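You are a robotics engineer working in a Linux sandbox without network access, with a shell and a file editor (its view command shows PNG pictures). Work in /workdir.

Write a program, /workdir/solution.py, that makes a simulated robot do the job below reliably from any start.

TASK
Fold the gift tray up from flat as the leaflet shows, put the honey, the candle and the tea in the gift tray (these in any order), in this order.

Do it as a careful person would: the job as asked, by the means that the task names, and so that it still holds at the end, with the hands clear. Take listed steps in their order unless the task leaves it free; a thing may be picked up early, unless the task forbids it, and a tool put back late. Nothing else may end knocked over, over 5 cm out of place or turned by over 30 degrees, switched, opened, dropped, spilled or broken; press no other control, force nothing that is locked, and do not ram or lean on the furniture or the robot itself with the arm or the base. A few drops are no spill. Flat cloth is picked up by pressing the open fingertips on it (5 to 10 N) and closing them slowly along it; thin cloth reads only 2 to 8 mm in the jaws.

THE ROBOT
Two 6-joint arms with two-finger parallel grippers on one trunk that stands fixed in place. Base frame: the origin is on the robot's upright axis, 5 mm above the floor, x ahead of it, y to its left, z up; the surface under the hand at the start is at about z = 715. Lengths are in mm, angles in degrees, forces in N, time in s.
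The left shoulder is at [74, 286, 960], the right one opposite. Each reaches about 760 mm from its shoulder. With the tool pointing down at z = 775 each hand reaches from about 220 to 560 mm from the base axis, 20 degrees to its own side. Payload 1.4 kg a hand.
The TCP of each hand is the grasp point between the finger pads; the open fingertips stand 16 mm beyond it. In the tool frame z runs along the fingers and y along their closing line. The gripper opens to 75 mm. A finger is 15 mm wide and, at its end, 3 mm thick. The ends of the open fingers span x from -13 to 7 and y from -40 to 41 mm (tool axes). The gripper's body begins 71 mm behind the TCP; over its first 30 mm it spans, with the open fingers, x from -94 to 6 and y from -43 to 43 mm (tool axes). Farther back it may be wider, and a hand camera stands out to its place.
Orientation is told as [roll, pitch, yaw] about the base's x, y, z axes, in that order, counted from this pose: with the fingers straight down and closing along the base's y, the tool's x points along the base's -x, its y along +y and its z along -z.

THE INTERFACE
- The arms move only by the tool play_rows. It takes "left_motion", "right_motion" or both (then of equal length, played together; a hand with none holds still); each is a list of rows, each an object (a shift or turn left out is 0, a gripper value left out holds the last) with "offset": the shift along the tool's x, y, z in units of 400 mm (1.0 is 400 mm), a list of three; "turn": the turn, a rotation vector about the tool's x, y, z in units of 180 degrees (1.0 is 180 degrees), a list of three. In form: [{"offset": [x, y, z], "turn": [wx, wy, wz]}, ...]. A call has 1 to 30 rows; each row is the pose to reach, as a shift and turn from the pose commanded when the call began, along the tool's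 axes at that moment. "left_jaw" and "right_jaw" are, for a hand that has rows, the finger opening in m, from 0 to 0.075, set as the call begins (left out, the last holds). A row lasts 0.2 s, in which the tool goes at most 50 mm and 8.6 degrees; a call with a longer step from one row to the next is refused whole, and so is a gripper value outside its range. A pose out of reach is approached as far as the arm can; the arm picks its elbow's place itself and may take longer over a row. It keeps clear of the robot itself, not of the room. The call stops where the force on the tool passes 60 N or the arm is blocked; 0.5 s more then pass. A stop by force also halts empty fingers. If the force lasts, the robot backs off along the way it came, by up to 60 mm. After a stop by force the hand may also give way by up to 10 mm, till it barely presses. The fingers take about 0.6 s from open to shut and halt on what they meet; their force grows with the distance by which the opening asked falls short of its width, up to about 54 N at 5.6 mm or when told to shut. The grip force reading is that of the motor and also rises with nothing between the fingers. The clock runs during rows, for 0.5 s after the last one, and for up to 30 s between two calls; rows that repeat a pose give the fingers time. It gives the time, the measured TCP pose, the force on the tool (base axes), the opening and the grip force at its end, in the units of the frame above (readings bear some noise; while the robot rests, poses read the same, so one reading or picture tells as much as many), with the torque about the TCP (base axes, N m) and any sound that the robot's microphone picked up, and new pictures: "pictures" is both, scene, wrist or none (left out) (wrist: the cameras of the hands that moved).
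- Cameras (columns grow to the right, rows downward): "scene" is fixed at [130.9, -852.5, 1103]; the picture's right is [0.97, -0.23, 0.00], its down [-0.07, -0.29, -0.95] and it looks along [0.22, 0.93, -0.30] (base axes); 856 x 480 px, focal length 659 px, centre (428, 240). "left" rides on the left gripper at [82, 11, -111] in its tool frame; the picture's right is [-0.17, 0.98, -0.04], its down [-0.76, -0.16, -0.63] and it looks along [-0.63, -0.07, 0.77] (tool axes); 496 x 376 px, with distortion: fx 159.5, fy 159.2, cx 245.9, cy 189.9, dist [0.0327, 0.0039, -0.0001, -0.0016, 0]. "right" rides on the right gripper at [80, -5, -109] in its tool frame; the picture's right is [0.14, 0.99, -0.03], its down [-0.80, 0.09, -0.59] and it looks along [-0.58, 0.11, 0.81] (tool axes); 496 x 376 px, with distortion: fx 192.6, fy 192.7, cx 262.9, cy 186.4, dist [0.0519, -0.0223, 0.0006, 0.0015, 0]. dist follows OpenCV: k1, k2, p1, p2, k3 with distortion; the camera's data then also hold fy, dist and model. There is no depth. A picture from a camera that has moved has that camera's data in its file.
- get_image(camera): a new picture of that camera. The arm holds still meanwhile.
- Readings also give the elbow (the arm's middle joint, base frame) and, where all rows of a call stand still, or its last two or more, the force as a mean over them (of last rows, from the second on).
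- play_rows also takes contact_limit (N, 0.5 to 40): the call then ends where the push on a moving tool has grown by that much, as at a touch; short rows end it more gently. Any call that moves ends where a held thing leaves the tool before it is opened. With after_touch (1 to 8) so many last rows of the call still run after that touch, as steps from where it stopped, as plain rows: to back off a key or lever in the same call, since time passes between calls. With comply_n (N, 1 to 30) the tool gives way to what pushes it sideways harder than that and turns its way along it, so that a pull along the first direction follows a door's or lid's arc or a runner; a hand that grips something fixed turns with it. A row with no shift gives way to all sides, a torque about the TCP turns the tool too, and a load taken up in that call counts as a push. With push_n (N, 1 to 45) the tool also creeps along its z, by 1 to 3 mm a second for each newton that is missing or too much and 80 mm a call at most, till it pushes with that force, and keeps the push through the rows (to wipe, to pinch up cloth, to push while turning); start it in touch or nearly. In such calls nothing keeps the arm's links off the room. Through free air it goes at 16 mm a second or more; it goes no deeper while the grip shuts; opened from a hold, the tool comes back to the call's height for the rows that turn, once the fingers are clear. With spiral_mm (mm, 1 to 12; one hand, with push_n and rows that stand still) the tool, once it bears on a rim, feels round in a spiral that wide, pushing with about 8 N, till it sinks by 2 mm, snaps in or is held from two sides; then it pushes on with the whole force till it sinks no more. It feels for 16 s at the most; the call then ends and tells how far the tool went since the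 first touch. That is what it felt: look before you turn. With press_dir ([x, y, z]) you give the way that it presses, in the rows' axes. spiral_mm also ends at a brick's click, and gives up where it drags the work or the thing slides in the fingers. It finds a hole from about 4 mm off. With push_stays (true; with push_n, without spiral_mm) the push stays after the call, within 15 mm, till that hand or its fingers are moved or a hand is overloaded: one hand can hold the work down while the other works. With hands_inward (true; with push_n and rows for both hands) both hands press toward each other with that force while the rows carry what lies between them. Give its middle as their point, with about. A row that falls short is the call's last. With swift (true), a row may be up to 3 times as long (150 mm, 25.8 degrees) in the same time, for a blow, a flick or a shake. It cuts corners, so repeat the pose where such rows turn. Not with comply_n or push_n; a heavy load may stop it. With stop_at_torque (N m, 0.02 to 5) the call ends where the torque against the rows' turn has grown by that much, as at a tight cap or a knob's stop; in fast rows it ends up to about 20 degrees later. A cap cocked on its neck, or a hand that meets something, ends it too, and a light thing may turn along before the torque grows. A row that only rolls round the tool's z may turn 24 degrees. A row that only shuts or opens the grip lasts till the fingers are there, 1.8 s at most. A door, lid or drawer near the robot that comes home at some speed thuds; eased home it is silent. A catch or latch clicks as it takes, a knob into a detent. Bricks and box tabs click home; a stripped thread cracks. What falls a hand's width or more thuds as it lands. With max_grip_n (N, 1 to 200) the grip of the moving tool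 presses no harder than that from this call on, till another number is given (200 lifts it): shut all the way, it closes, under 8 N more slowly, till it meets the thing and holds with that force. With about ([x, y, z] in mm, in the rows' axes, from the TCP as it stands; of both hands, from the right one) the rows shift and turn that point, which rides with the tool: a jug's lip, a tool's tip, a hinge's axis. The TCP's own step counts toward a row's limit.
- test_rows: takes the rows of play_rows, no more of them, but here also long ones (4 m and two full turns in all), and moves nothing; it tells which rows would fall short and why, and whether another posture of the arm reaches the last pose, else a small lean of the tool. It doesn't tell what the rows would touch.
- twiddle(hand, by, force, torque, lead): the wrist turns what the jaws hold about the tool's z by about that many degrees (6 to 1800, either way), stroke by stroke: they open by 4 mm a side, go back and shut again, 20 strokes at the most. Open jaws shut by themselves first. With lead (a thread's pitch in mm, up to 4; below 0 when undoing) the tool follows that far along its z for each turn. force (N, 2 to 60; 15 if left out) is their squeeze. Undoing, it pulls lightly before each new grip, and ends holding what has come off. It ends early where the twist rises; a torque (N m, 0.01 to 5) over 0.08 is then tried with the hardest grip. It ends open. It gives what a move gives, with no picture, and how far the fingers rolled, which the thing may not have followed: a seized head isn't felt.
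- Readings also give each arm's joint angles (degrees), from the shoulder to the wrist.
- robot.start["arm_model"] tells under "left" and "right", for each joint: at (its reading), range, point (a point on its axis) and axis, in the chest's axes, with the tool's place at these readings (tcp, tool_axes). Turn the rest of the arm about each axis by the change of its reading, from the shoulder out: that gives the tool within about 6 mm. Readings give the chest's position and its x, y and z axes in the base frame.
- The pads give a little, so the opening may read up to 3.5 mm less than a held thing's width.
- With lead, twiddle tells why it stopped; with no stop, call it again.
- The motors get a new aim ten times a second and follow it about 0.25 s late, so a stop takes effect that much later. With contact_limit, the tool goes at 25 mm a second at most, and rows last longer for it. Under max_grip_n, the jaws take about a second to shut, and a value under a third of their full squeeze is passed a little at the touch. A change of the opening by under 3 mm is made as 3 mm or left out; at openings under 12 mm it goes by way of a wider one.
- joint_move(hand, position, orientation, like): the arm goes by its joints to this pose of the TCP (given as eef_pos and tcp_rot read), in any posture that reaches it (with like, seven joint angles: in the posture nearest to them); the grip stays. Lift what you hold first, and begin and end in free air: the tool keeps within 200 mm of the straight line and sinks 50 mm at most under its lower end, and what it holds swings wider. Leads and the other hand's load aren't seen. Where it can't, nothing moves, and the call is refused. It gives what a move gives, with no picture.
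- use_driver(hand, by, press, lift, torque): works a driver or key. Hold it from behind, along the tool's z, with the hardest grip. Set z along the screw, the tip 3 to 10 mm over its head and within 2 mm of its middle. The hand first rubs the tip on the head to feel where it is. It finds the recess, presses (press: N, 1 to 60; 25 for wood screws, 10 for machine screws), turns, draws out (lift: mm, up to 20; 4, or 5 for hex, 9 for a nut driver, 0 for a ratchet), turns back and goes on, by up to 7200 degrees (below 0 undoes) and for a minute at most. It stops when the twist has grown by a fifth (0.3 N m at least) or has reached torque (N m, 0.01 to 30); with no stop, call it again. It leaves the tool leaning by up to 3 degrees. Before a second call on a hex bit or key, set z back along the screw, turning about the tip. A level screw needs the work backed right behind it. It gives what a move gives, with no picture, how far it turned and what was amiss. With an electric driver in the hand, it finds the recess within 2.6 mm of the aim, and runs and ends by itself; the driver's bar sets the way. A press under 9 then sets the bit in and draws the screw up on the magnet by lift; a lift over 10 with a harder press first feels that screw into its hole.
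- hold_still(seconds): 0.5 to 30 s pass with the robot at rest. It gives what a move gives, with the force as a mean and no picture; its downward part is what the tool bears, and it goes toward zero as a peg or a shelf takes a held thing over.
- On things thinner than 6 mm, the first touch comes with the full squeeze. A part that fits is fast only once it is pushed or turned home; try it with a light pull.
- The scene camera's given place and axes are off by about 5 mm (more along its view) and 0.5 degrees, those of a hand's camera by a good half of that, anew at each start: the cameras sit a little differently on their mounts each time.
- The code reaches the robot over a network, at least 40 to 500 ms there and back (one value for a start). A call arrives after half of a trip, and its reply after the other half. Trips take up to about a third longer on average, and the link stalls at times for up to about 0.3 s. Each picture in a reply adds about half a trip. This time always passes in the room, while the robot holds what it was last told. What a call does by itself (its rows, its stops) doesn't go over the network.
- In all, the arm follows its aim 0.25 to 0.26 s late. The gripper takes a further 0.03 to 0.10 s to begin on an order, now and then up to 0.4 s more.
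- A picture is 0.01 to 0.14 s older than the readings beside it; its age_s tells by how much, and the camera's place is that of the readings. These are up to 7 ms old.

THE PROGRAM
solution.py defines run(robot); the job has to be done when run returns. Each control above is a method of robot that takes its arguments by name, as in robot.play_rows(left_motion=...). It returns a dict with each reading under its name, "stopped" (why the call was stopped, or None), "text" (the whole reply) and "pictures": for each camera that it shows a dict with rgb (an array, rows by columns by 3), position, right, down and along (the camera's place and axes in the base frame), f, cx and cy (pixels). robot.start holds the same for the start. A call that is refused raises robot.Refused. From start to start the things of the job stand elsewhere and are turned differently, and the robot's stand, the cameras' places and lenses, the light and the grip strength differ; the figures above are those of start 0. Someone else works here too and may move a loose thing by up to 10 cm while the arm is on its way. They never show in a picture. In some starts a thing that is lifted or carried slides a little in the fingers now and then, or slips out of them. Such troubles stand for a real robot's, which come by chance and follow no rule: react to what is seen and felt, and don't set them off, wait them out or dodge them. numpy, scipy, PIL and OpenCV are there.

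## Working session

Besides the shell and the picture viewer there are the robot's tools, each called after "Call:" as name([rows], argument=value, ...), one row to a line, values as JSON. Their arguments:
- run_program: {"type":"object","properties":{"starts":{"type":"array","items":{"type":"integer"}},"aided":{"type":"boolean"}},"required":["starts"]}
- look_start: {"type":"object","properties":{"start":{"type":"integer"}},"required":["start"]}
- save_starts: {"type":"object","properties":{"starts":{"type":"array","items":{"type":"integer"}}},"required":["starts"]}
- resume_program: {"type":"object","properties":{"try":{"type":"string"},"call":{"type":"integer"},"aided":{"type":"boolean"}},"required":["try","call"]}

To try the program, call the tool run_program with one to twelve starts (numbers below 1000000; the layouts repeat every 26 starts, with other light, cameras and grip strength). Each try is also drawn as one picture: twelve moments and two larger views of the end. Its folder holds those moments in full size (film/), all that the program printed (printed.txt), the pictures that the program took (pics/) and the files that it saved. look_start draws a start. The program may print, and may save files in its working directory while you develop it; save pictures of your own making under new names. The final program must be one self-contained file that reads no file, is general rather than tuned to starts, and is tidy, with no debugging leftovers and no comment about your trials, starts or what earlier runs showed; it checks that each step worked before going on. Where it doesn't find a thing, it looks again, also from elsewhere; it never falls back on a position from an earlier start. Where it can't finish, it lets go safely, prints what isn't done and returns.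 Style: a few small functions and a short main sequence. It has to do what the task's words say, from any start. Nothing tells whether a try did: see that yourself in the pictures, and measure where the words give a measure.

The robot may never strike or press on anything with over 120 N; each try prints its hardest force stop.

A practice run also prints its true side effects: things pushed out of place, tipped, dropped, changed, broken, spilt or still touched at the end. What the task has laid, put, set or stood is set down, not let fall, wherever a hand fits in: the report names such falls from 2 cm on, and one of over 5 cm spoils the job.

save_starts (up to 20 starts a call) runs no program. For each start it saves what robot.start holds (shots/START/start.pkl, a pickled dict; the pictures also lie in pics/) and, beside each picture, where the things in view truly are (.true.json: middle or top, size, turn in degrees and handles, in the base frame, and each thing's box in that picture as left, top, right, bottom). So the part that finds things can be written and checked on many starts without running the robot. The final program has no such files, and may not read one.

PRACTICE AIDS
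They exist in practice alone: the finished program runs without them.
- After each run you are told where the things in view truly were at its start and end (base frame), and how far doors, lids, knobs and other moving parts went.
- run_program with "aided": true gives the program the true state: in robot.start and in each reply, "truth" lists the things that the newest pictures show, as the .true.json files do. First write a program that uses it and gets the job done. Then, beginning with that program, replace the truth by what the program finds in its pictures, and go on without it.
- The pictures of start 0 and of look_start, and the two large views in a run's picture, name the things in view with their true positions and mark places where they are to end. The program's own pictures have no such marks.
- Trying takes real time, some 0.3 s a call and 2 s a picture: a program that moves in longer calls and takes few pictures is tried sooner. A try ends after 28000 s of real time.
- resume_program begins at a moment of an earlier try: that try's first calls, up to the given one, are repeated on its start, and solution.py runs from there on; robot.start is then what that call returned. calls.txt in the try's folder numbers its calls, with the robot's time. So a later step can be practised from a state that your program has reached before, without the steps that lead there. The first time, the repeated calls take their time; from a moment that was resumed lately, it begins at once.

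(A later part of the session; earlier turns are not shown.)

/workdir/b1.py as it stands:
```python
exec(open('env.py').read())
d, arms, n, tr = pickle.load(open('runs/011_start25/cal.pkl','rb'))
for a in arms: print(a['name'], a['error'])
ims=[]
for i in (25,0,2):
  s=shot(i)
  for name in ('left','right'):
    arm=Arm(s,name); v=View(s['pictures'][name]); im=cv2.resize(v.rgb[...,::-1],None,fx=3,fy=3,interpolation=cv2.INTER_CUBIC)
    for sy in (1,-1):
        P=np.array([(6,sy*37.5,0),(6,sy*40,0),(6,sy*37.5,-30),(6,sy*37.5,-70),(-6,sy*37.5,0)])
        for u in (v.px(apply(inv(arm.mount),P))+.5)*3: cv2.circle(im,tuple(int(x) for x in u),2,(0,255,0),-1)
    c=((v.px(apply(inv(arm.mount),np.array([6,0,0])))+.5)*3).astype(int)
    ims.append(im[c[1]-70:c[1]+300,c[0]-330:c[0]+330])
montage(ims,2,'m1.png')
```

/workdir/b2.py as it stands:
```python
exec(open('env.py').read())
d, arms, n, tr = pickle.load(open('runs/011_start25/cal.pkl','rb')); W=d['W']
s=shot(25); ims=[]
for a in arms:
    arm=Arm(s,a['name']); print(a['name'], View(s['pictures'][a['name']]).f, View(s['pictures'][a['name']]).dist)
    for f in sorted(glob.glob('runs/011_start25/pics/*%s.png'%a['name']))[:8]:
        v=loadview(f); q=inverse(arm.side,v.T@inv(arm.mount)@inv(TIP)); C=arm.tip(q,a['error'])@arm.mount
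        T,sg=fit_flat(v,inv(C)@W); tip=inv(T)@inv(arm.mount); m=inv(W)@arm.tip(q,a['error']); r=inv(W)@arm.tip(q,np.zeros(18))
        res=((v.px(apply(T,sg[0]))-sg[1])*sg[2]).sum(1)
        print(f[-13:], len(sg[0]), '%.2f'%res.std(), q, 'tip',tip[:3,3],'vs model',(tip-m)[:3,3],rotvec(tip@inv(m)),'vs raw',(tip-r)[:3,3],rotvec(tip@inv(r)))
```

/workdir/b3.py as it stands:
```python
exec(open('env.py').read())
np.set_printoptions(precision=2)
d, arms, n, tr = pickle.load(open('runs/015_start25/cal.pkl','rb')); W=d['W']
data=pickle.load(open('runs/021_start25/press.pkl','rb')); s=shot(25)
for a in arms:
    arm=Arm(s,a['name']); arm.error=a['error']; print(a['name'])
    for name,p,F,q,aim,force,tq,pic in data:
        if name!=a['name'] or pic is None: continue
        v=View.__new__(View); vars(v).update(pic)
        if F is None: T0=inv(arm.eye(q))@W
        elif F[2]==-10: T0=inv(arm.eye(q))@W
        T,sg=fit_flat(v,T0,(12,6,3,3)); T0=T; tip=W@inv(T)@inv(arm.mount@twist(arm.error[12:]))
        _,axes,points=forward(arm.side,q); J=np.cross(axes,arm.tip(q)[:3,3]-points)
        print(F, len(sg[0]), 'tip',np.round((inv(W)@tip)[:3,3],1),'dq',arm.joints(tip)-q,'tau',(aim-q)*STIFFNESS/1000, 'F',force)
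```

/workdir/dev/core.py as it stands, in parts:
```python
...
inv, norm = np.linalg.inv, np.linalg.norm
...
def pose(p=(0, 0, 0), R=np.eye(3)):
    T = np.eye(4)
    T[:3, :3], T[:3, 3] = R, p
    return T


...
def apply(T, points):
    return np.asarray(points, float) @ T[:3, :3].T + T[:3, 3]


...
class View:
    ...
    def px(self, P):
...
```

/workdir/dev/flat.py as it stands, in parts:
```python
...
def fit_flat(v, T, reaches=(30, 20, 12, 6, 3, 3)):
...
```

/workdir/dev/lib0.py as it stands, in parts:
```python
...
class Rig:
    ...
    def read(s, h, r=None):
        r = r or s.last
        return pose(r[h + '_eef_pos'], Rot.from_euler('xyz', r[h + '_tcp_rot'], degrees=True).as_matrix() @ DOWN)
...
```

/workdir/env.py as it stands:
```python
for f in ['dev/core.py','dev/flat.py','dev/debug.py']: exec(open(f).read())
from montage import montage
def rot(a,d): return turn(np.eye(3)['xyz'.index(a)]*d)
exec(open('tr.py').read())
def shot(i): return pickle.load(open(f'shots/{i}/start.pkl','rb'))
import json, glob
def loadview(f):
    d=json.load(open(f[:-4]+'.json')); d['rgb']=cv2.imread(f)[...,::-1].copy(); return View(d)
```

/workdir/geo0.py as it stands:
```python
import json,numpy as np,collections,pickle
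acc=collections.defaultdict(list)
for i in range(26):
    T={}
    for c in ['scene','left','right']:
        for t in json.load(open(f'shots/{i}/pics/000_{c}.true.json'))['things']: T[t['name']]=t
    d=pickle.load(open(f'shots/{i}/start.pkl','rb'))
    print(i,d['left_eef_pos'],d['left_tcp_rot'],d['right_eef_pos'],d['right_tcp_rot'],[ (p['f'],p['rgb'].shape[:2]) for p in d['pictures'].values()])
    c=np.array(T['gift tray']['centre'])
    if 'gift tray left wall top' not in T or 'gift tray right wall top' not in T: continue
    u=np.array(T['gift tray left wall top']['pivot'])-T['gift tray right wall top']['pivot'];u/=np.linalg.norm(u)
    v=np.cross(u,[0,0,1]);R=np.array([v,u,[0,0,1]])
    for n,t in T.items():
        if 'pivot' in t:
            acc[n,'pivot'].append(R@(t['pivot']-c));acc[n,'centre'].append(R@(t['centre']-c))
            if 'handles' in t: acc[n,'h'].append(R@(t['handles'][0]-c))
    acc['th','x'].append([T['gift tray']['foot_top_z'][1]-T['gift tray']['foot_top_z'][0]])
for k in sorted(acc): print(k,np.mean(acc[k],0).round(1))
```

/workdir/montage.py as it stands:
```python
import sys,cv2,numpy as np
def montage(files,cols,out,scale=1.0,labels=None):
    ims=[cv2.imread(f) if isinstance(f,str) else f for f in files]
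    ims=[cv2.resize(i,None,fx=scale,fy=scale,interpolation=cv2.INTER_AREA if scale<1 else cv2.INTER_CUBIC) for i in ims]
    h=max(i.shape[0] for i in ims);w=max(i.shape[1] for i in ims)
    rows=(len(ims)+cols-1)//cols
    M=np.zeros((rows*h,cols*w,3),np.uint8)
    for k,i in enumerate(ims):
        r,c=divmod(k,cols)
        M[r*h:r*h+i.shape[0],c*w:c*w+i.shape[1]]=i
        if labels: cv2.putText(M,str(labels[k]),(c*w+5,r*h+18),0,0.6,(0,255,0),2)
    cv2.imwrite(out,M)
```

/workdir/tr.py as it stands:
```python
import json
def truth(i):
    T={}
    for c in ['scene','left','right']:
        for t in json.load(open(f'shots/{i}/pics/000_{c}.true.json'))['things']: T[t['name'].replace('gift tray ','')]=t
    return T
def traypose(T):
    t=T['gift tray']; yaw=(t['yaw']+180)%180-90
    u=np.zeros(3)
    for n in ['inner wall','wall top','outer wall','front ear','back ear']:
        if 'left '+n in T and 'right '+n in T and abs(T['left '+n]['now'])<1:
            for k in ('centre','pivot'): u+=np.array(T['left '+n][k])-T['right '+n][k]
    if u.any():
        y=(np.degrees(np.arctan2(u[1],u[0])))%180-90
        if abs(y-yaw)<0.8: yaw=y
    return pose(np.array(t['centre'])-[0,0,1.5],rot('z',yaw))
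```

View /workdir/m1.png

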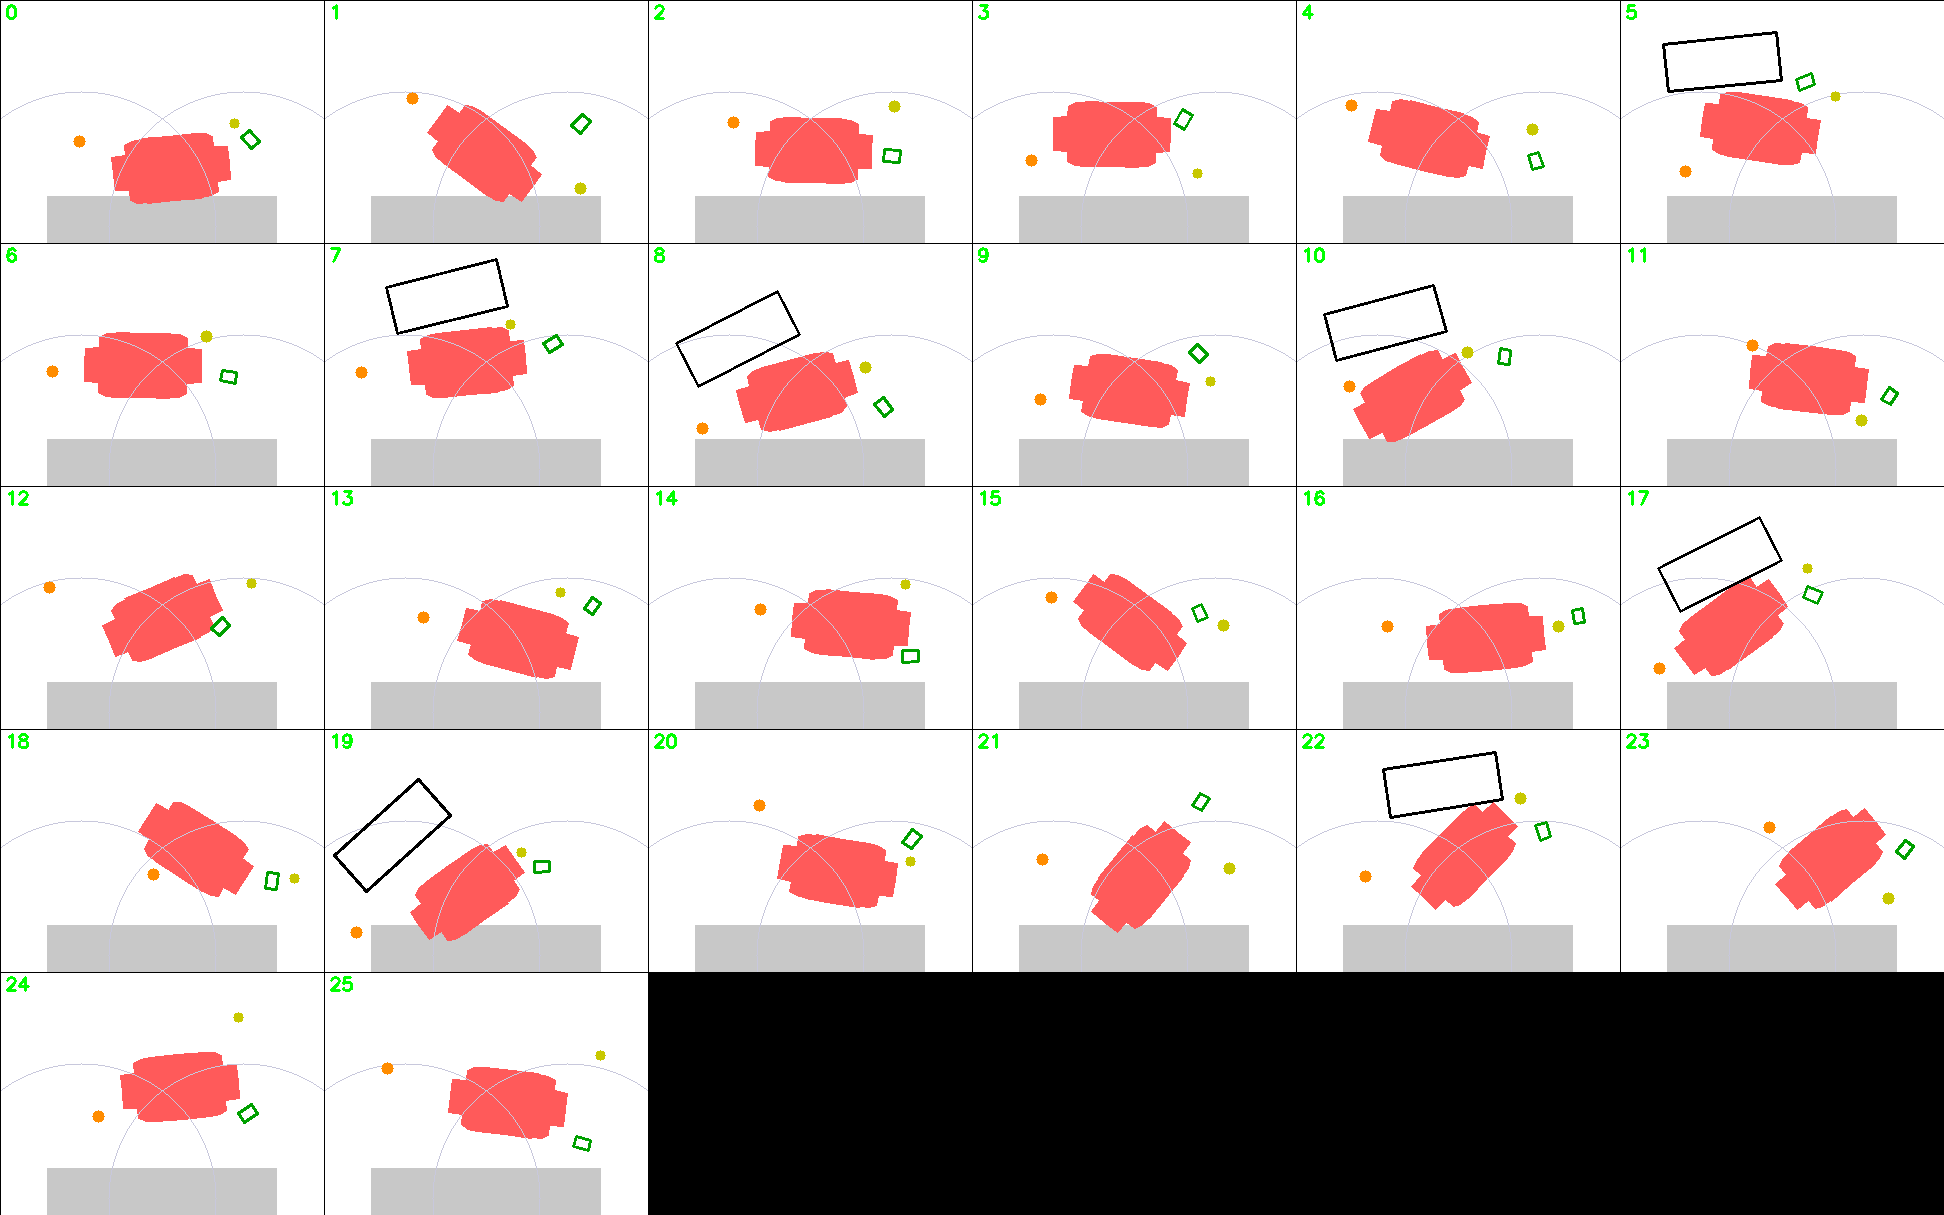

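View /workdir/m2.png

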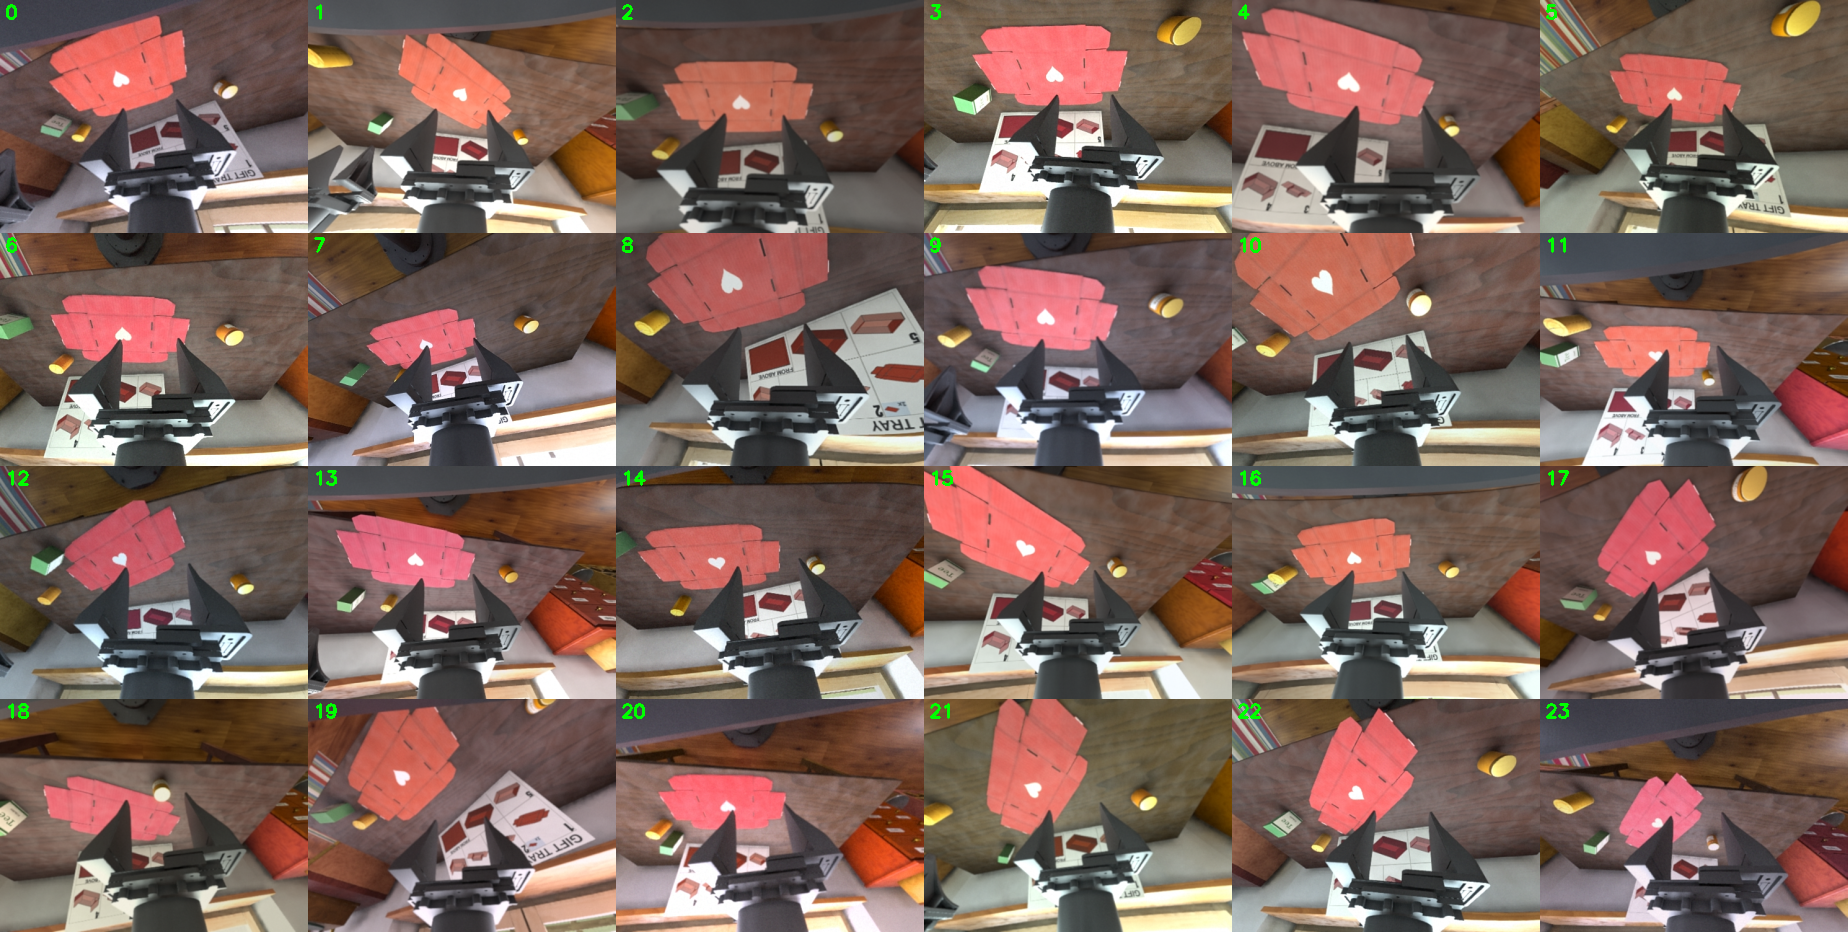

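```bash
cd /workdir && grep -h -E "STOPPED|TEXT" runs/*/printed.txt | sed 's/#[0-9]*//; s/[0-9.]\+/N/g' | sort | uniq -c | sort -rn | head -20; for r in 024 027 028 029 030 032; do ls runs/${r}_start9/pics/*.png | xargs -n1 basename | tr '\n' ' '; echo; done
cat > c2.py <<'E'
exec(open('env.py').read())
fs=sorted(glob.glob('runs/02[4789]_start9/pics/*[tf]t.png')+glob.glob('runs/02[4789]_start9/pics/*ht.png'))
fs=[fs[i] for i in (3,len(fs)//2,len(fs)-3,len(fs)-1)]+sorted(glob.glob('runs/032_start9/pics/*left.png'))[-1:]+['shots/2/pics/000_left.png']
ims=[]
for f in fs:
    im=cv2.imread(f); b,g,r=cv2.split(im.astype(np.float32))
    F=(r-g-0.7*np.maximum(g-b,0))/(r+30)
    ims+=[im,cv2.cvtColor(np.uint8(np.clip(F/0.6,0,1)*255),cv2.COLOR_GRAY2BGR)]
montage(ims,4,'m1.png')
E
python3 c2.py
```

```text
      4     TEXT left hand out of reach, approached as far as the arm can: row N (row N: the arm would meet the robot's body; short by N mm and N degrees)
      1 STOPPED stopped in row N (left hand): the force on the tool changed by as much as was asked; the commanded pose now lies on the row's line, as far along as the tool got
      1     TEXT right hand out of reach, approached as far as the arm can: row N (row N: the arm would meet the robot's body; short by N mm and N degrees)
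      1     TEXT heard: click, click
027_left.png 045_left.png 062_left.png 080_left.png 097_left.png 115_left.png 131_right.png 146_right.png 162_right.png 177_right.png 194_right.png 
269_left.png 284_left.png 298_left.png 315_scene.png 316_left.png 320_scene.png 321_left.png 324_scene.png 325_left.png 328_scene.png 329_left.png 332_left.png 
197_right.png 218_right.png 239_right.png 252_left.png 259_left.png 
240_right.png 255_left.png 268_left.png 281_left.png 297_left.png 303_left.png 320_left.png 336_scene.png 337_left.png 341_scene.png 342_left.png 345_scene.png 346_left.png 349_scene.png 350_left.png 353_left.png 
332_left.png 381_left.png 392_scene.png 393_left.png 397_scene.png 398_left.png 401_scene.png 402_left.png 406_left.png 
405_left.png 416_scene.png 417_left.png 420_left.png 
```

View /workdir/m1.png

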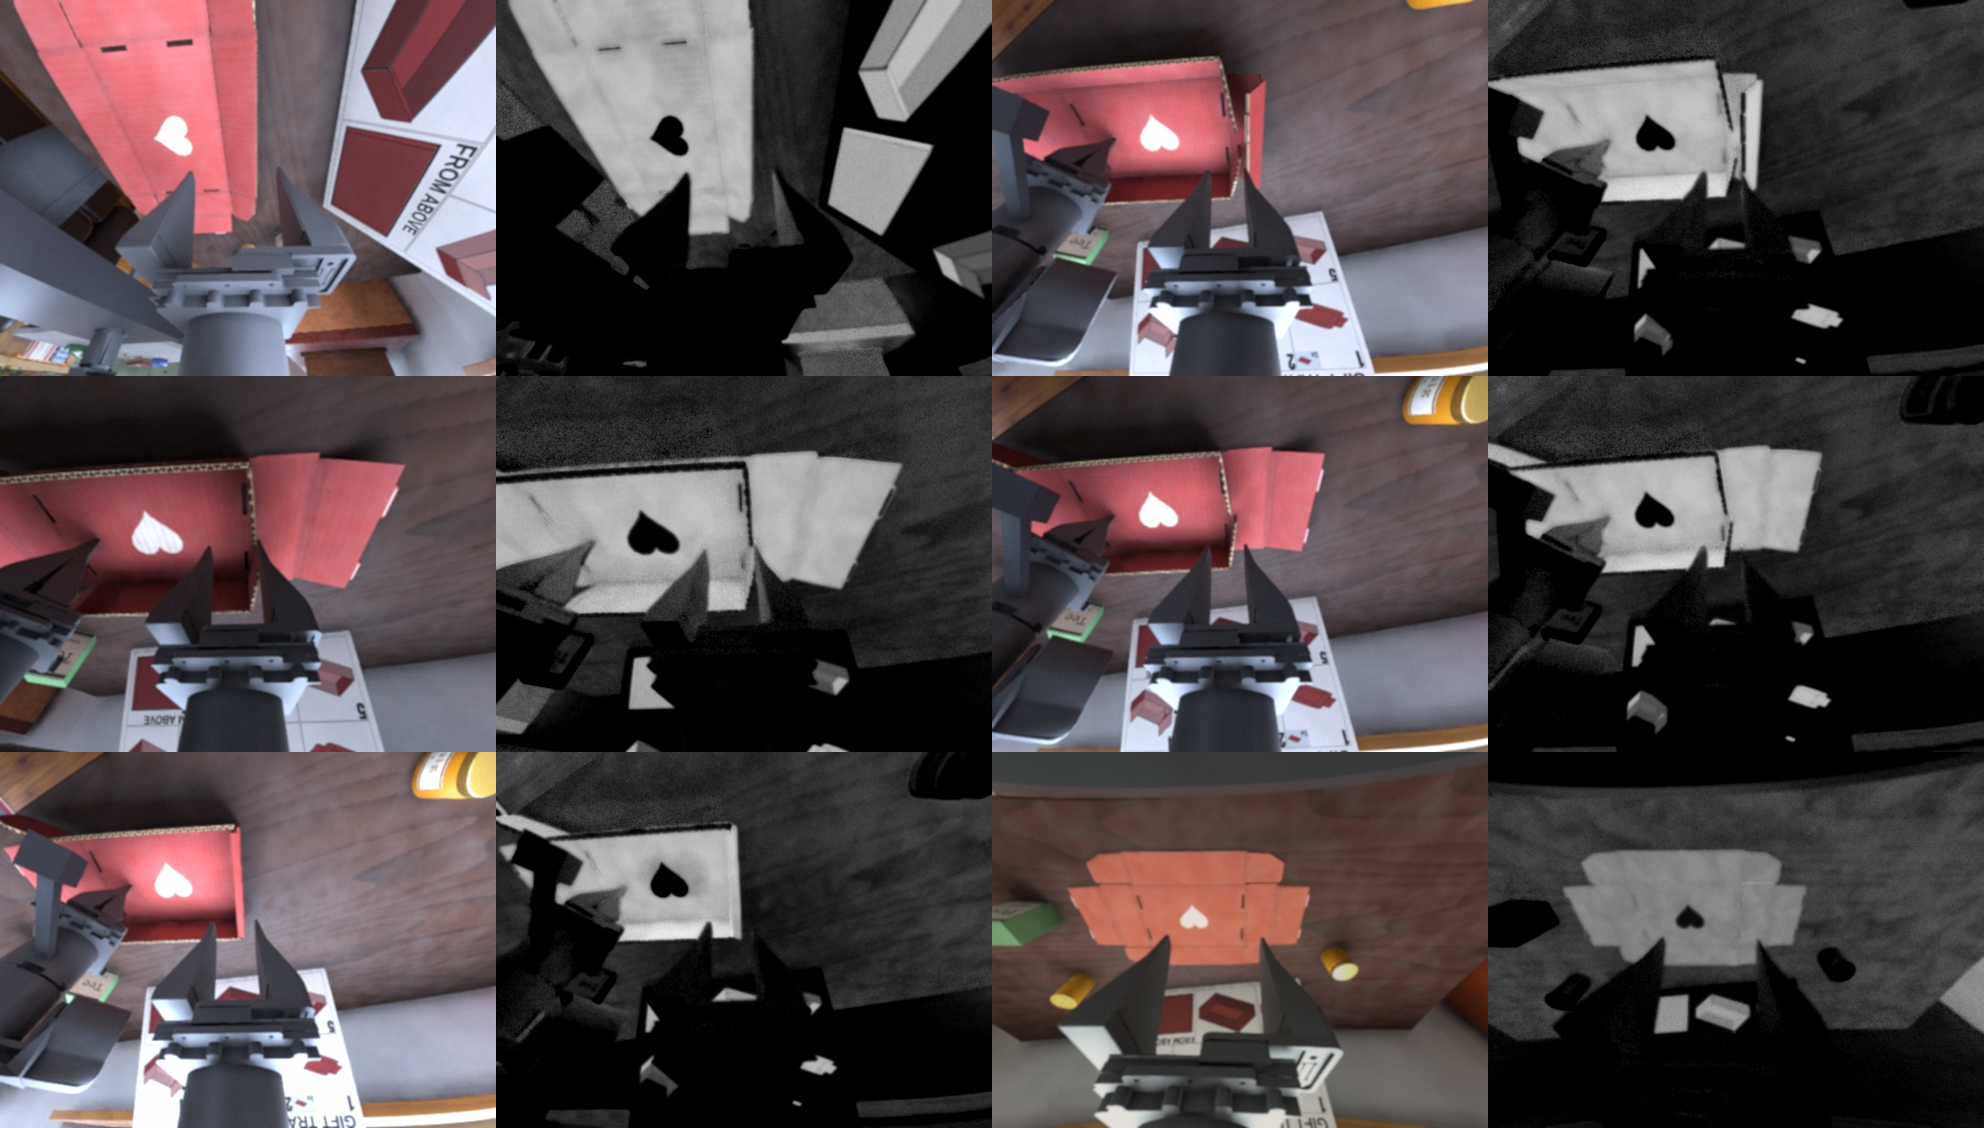

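```bash
cd /workdir && mkdir -p old src && mv a?.py b1.py b2.py b3.py geo0.py old/ 2>/dev/null; grep -B2 -A1 -h "would meet" runs/*/printed.txt | cut -c1-220 | head -24
cat > c3.py <<'E'
exec(open('env.py').read())
ims=[];acc=[]
for i in range(26):
    s=shot(i); T=truth(i); W=traypose(T); v=View(s['pictures']['left'])
    C,_=fit_flat(v,inv(v.T)@W)
    if T['gift tray']['yaw']>0: C=C@pose(R=rot('z',180))
    g=np.arange(-32,32,0.25)+.125; X,Y=np.meshgrid(-g,-g,indexing='ij')
    uv=v.px(apply(C,np.dstack([X,Y,X*0+3]))).astype(np.float32)
    im=cv2.remap(v.rgb,uv[...,0],uv[...,1],cv2.INTER_LINEAR); ims.append(im[...,::-1].copy())
    G=im[...,1].astype(float); lo,hi=np.percentile(G,[30,93]); m=G>(lo+hi)/2
    print(i,T['gift tray']['yaw']>0,'area %d'%(m.sum()/16),'c %.1f %.1f'%(X[m].mean(),Y[m].mean()),'x %.1f %.1f y %.1f %.1f'%(X[m].min(),X[m].max(),Y[m].min(),Y[m].max()), np.round(s['left_eef_pos']), np.round(s['right_eef_pos']))
    acc.append(np.clip((G-lo)/(hi-lo),0,1))
M=np.median(acc,0); M=(M+M[:,::-1])/2
c=max(cv2.findContours(np.uint8(M>.5),0,1)[0],key=len); c=cv2.approxPolyDP(c,2,True)[:,0]
print([(round(-g[r],1),round(-g[k],1)) for k,r in c])
montage(ims,9,'m1.png',0.6,labels=list(range(26)))
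E
python3 c3.py | sed 's/np.float64//g'
```

```text
#18 swing r [  16.8 -151.2   58.4] err [-3.2 -1.2 -1.6] F [ 2.3  0.9 -1.5] w 75.0 tray [343, -14, 728] -2 tilt 0 
     seen-pred [-0.9 -0.3 -0.7] 76 0.44684186369521567
   #21 TEXT left hand out of reach, approached as far as the arm can: row 5 (row 5: the arm would meet the robot's body; short by 5.0 mm and 3.0 degrees)
#21  l [-122.9   74.1   29.6] err [ 9.1 14.1 14.6] F [0.3 0.5 1.6] w 0.0 tray [343, -14, 728] -2 tilt 0 
#21  r [  1.1 -60.7  23.7] err [ 1.1 -0.7 -1.3] F [-2.5 -1.8  0.7] w 0.0 tray [343, -14, 728] -2 tilt 0 
   #22 TEXT left hand out of reach, approached as far as the arm can: row 1 (row 1: the arm would meet the robot's body; short by 9.0 mm and 2.0 degrees)
#24  l [-122.1   73.5   29.7] err [ 9.9 13.5 14.7] F [0.2 0.5 1.6] w 0.0 tray [343, -14, 728] -2 tilt 0 
--
#25  r [ -1.  -58.9   6.2] err [-1.   1.1  5.2] F [-0.  -2.4  5.2] w 0.0 tray [343, -14, 728] -2 tilt 0 
#26  r [ -1.  -60.6   4.6] err [-1.  -0.6  3.6] F [ 0.1 -2.4 18.2] w 0.0 tray [343, -14, 728] -2 tilt 0 
   #28 TEXT left hand out of reach, approached as far as the arm can: row 2 (row 2: the arm would meet the robot's body; short by 6.0 mm and 0.0 degrees)
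#28  l [-122.1   73.5   29.7] err [ 9.9 13.5 23.7] F [-0.2  0.8  2.5] w 0.0 tray [343, -14, 728] -2 tilt 0 
#29  l [-122.1   73.5   29.7] err [ 9.9 13.5 26.7] F [0.6 0.2 1.1] w 0.0 tray [343, -14, 728] -2 tilt 0 
   #30 TEXT left hand out of reach, approached as far as the arm can: row 1 (row 1: the arm would meet the robot's body; short by 3.0 mm and 0.0 degrees)
#30  l [-122.1   73.5   29.7] err [ 9.9 13.5 29.7] F [1.1 0.2 1.3] w 0.0 tray [343, -14, 728] -2 tilt 0 
--
   #37 TEXT right hand out of reach, approached as far as the arm can: row 20 (row 20: the arm would meet the robot's body; short by 3.0 mm and 1.0 degrees)
#41  l [-4.9 72.   1.1] err [-4.9  2.  -0.9] F [-3.   2.2  3.4] w 0.0 tray [400, -89, 717] -6 tilt 0 FW=11
0 False area 1800 c 0.9 0.4 x -27.6 20.6 y -27.4 28.4 [264.  59. 958.] [ 304. -251.  948.]
1 False area 1873 c 1.0 -0.0 x -27.9 20.9 y -28.1 28.4 [269.  31. 970.] [ 385. -251.  943.]
2 False area 1789 c 0.9 0.4 x -27.4 20.6 y -27.1 27.9 [266.  45. 940.] [ 315. -237.  988.]
3 False area 1844 c 1.0 0.5 x -28.6 20.9 y -27.9 28.9 [354. 174. 938.] [321. -80. 938.]
4 False area 1824 c 0.9 0.3 x -28.4 20.9 y -27.9 28.4 [331. 216. 930.] [320. -86. 930.]
5 False area 1784 c 0.9 0.4 x -27.9 20.6 y -27.4 28.1 [346. 188. 941.] [ 356. -487.  942.]
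6 False area 1760 c 0.5 0.5 x -28.4 20.1 y -27.4 28.4 [360. 156. 938.] [260. -72. 970.]
7 False area 1531 c -0.9 0.8 x -28.4 20.6 y -27.4 28.6 [340. 199. 945.] [ 352. -493.  945.]
8 False area 1763 c 1.0 0.4 x -28.1 20.4 y -27.4 28.1 [351. 172. 939.] [ 311. -118.  973.]
9 False area 1886 c 1.0 0.7 x -28.4 21.4 y -27.4 29.1 [315. 104. 935.] [ 362. -152.  935.]
10 True area 1777 c 1.0 -0.2 x -28.1 20.6 y -28.1 27.9 [366. 311. 935.] [ 303. -388.  962.]
11 True area 1706 c 1.3 1.1 x -26.9 20.9 y -26.9 28.4 [272.  22. 939.] [ 272. -286.  993.]
12 True area 1748 c 0.9 -0.1 x -27.4 20.4 y -27.6 27.6 [305. 135. 967.] [ 307. -128.  977.]
13 False area 1786 c 0.9 0.3 x -28.4 20.9 y -27.4 28.1 [272.   1. 970.] [ 395. -347.  937.]
14 True area 1763 c 1.0 0.1 x -28.4 20.4 y -27.6 27.9 [271.  21. 977.] [ 271. -286.  995.]
15 True area 1810 c 0.9 0.2 x -28.4 20.6 y -27.6 27.9 [366. 145. 928.] [ 244. -477. 1009.]
16 False area 1805 c 1.0 0.7 x -27.4 20.6 y -27.4 28.6 [273.  -8. 968.] [ 310. -342. 1011.]
17 False area 1773 c 1.0 0.6 x -27.4 20.4 y -27.1 28.4 [322. 297. 970.] [ 388. -423.  934.]
18 False area 668 c -16.0 2.0 x -31.9 19.1 y -31.9 31.9 [272.  10. 935.] [ 203. -620.  954.]
19 False area 1770 c 0.7 0.6 x -27.4 20.1 y -27.1 28.4 [332. 274. 970.] [268. -50. 980.]
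20 False area 1706 c -0.4 -0.3 x -27.6 19.4 y -27.4 28.4 [271.  35. 930.] [ 321. -229. 1000.]
21 False area 1866 c 0.9 0.7 x -28.1 20.9 y -27.4 29.1 [317. 102. 942.] [ 390. -214.  941.]
22 True area 1832 c 0.9 -0.2 x -28.1 20.6 y -28.1 28.1 [371. 127. 929.] [ 304. -548.  959.]
23 True area 1712 c 1.6 -0.2 x -20.4 20.4 y -28.4 27.9 [270. -17. 940.] [ 244. -308. 1001.]
24 False area 1102 c -4.6 -7.3 x -29.6 18.9 y -28.1 17.1 [320.  92. 948.] [ 330. -265. 1014.]
25 False area 1784 c 0.9 0.7 x -27.6 21.1 y -26.6 28.1 [266.  61. 992.] [ 309. -244.  994.]
[((19.6), (19.1)), ((15.1), (25.1)), ((11.6), (26.9)), ((5.9), (27.9)), ((-0.4), (26.1)), ((-4.1), (23.9)), ((-10.4), (18.4)), ((-14.9), (13.1)), ((-27.4), (1.4)), ((-27.9), (-0.4)), ((-10.4), (-18.4)), ((-2.4), (-25.1)), ((5.9), (-27.9)), ((11.6), (-26.9)), ((16.9), (-23.4)), ((19.1), (-20.1)), ((20.4), (-16.6)), ((19.9), (-8.6)), ((14.4), (-0.9)), ((14.4), (0.9)), ((18.1), (5.4)), ((20.1), (9.4)), ((20.4), (16.6))]
```

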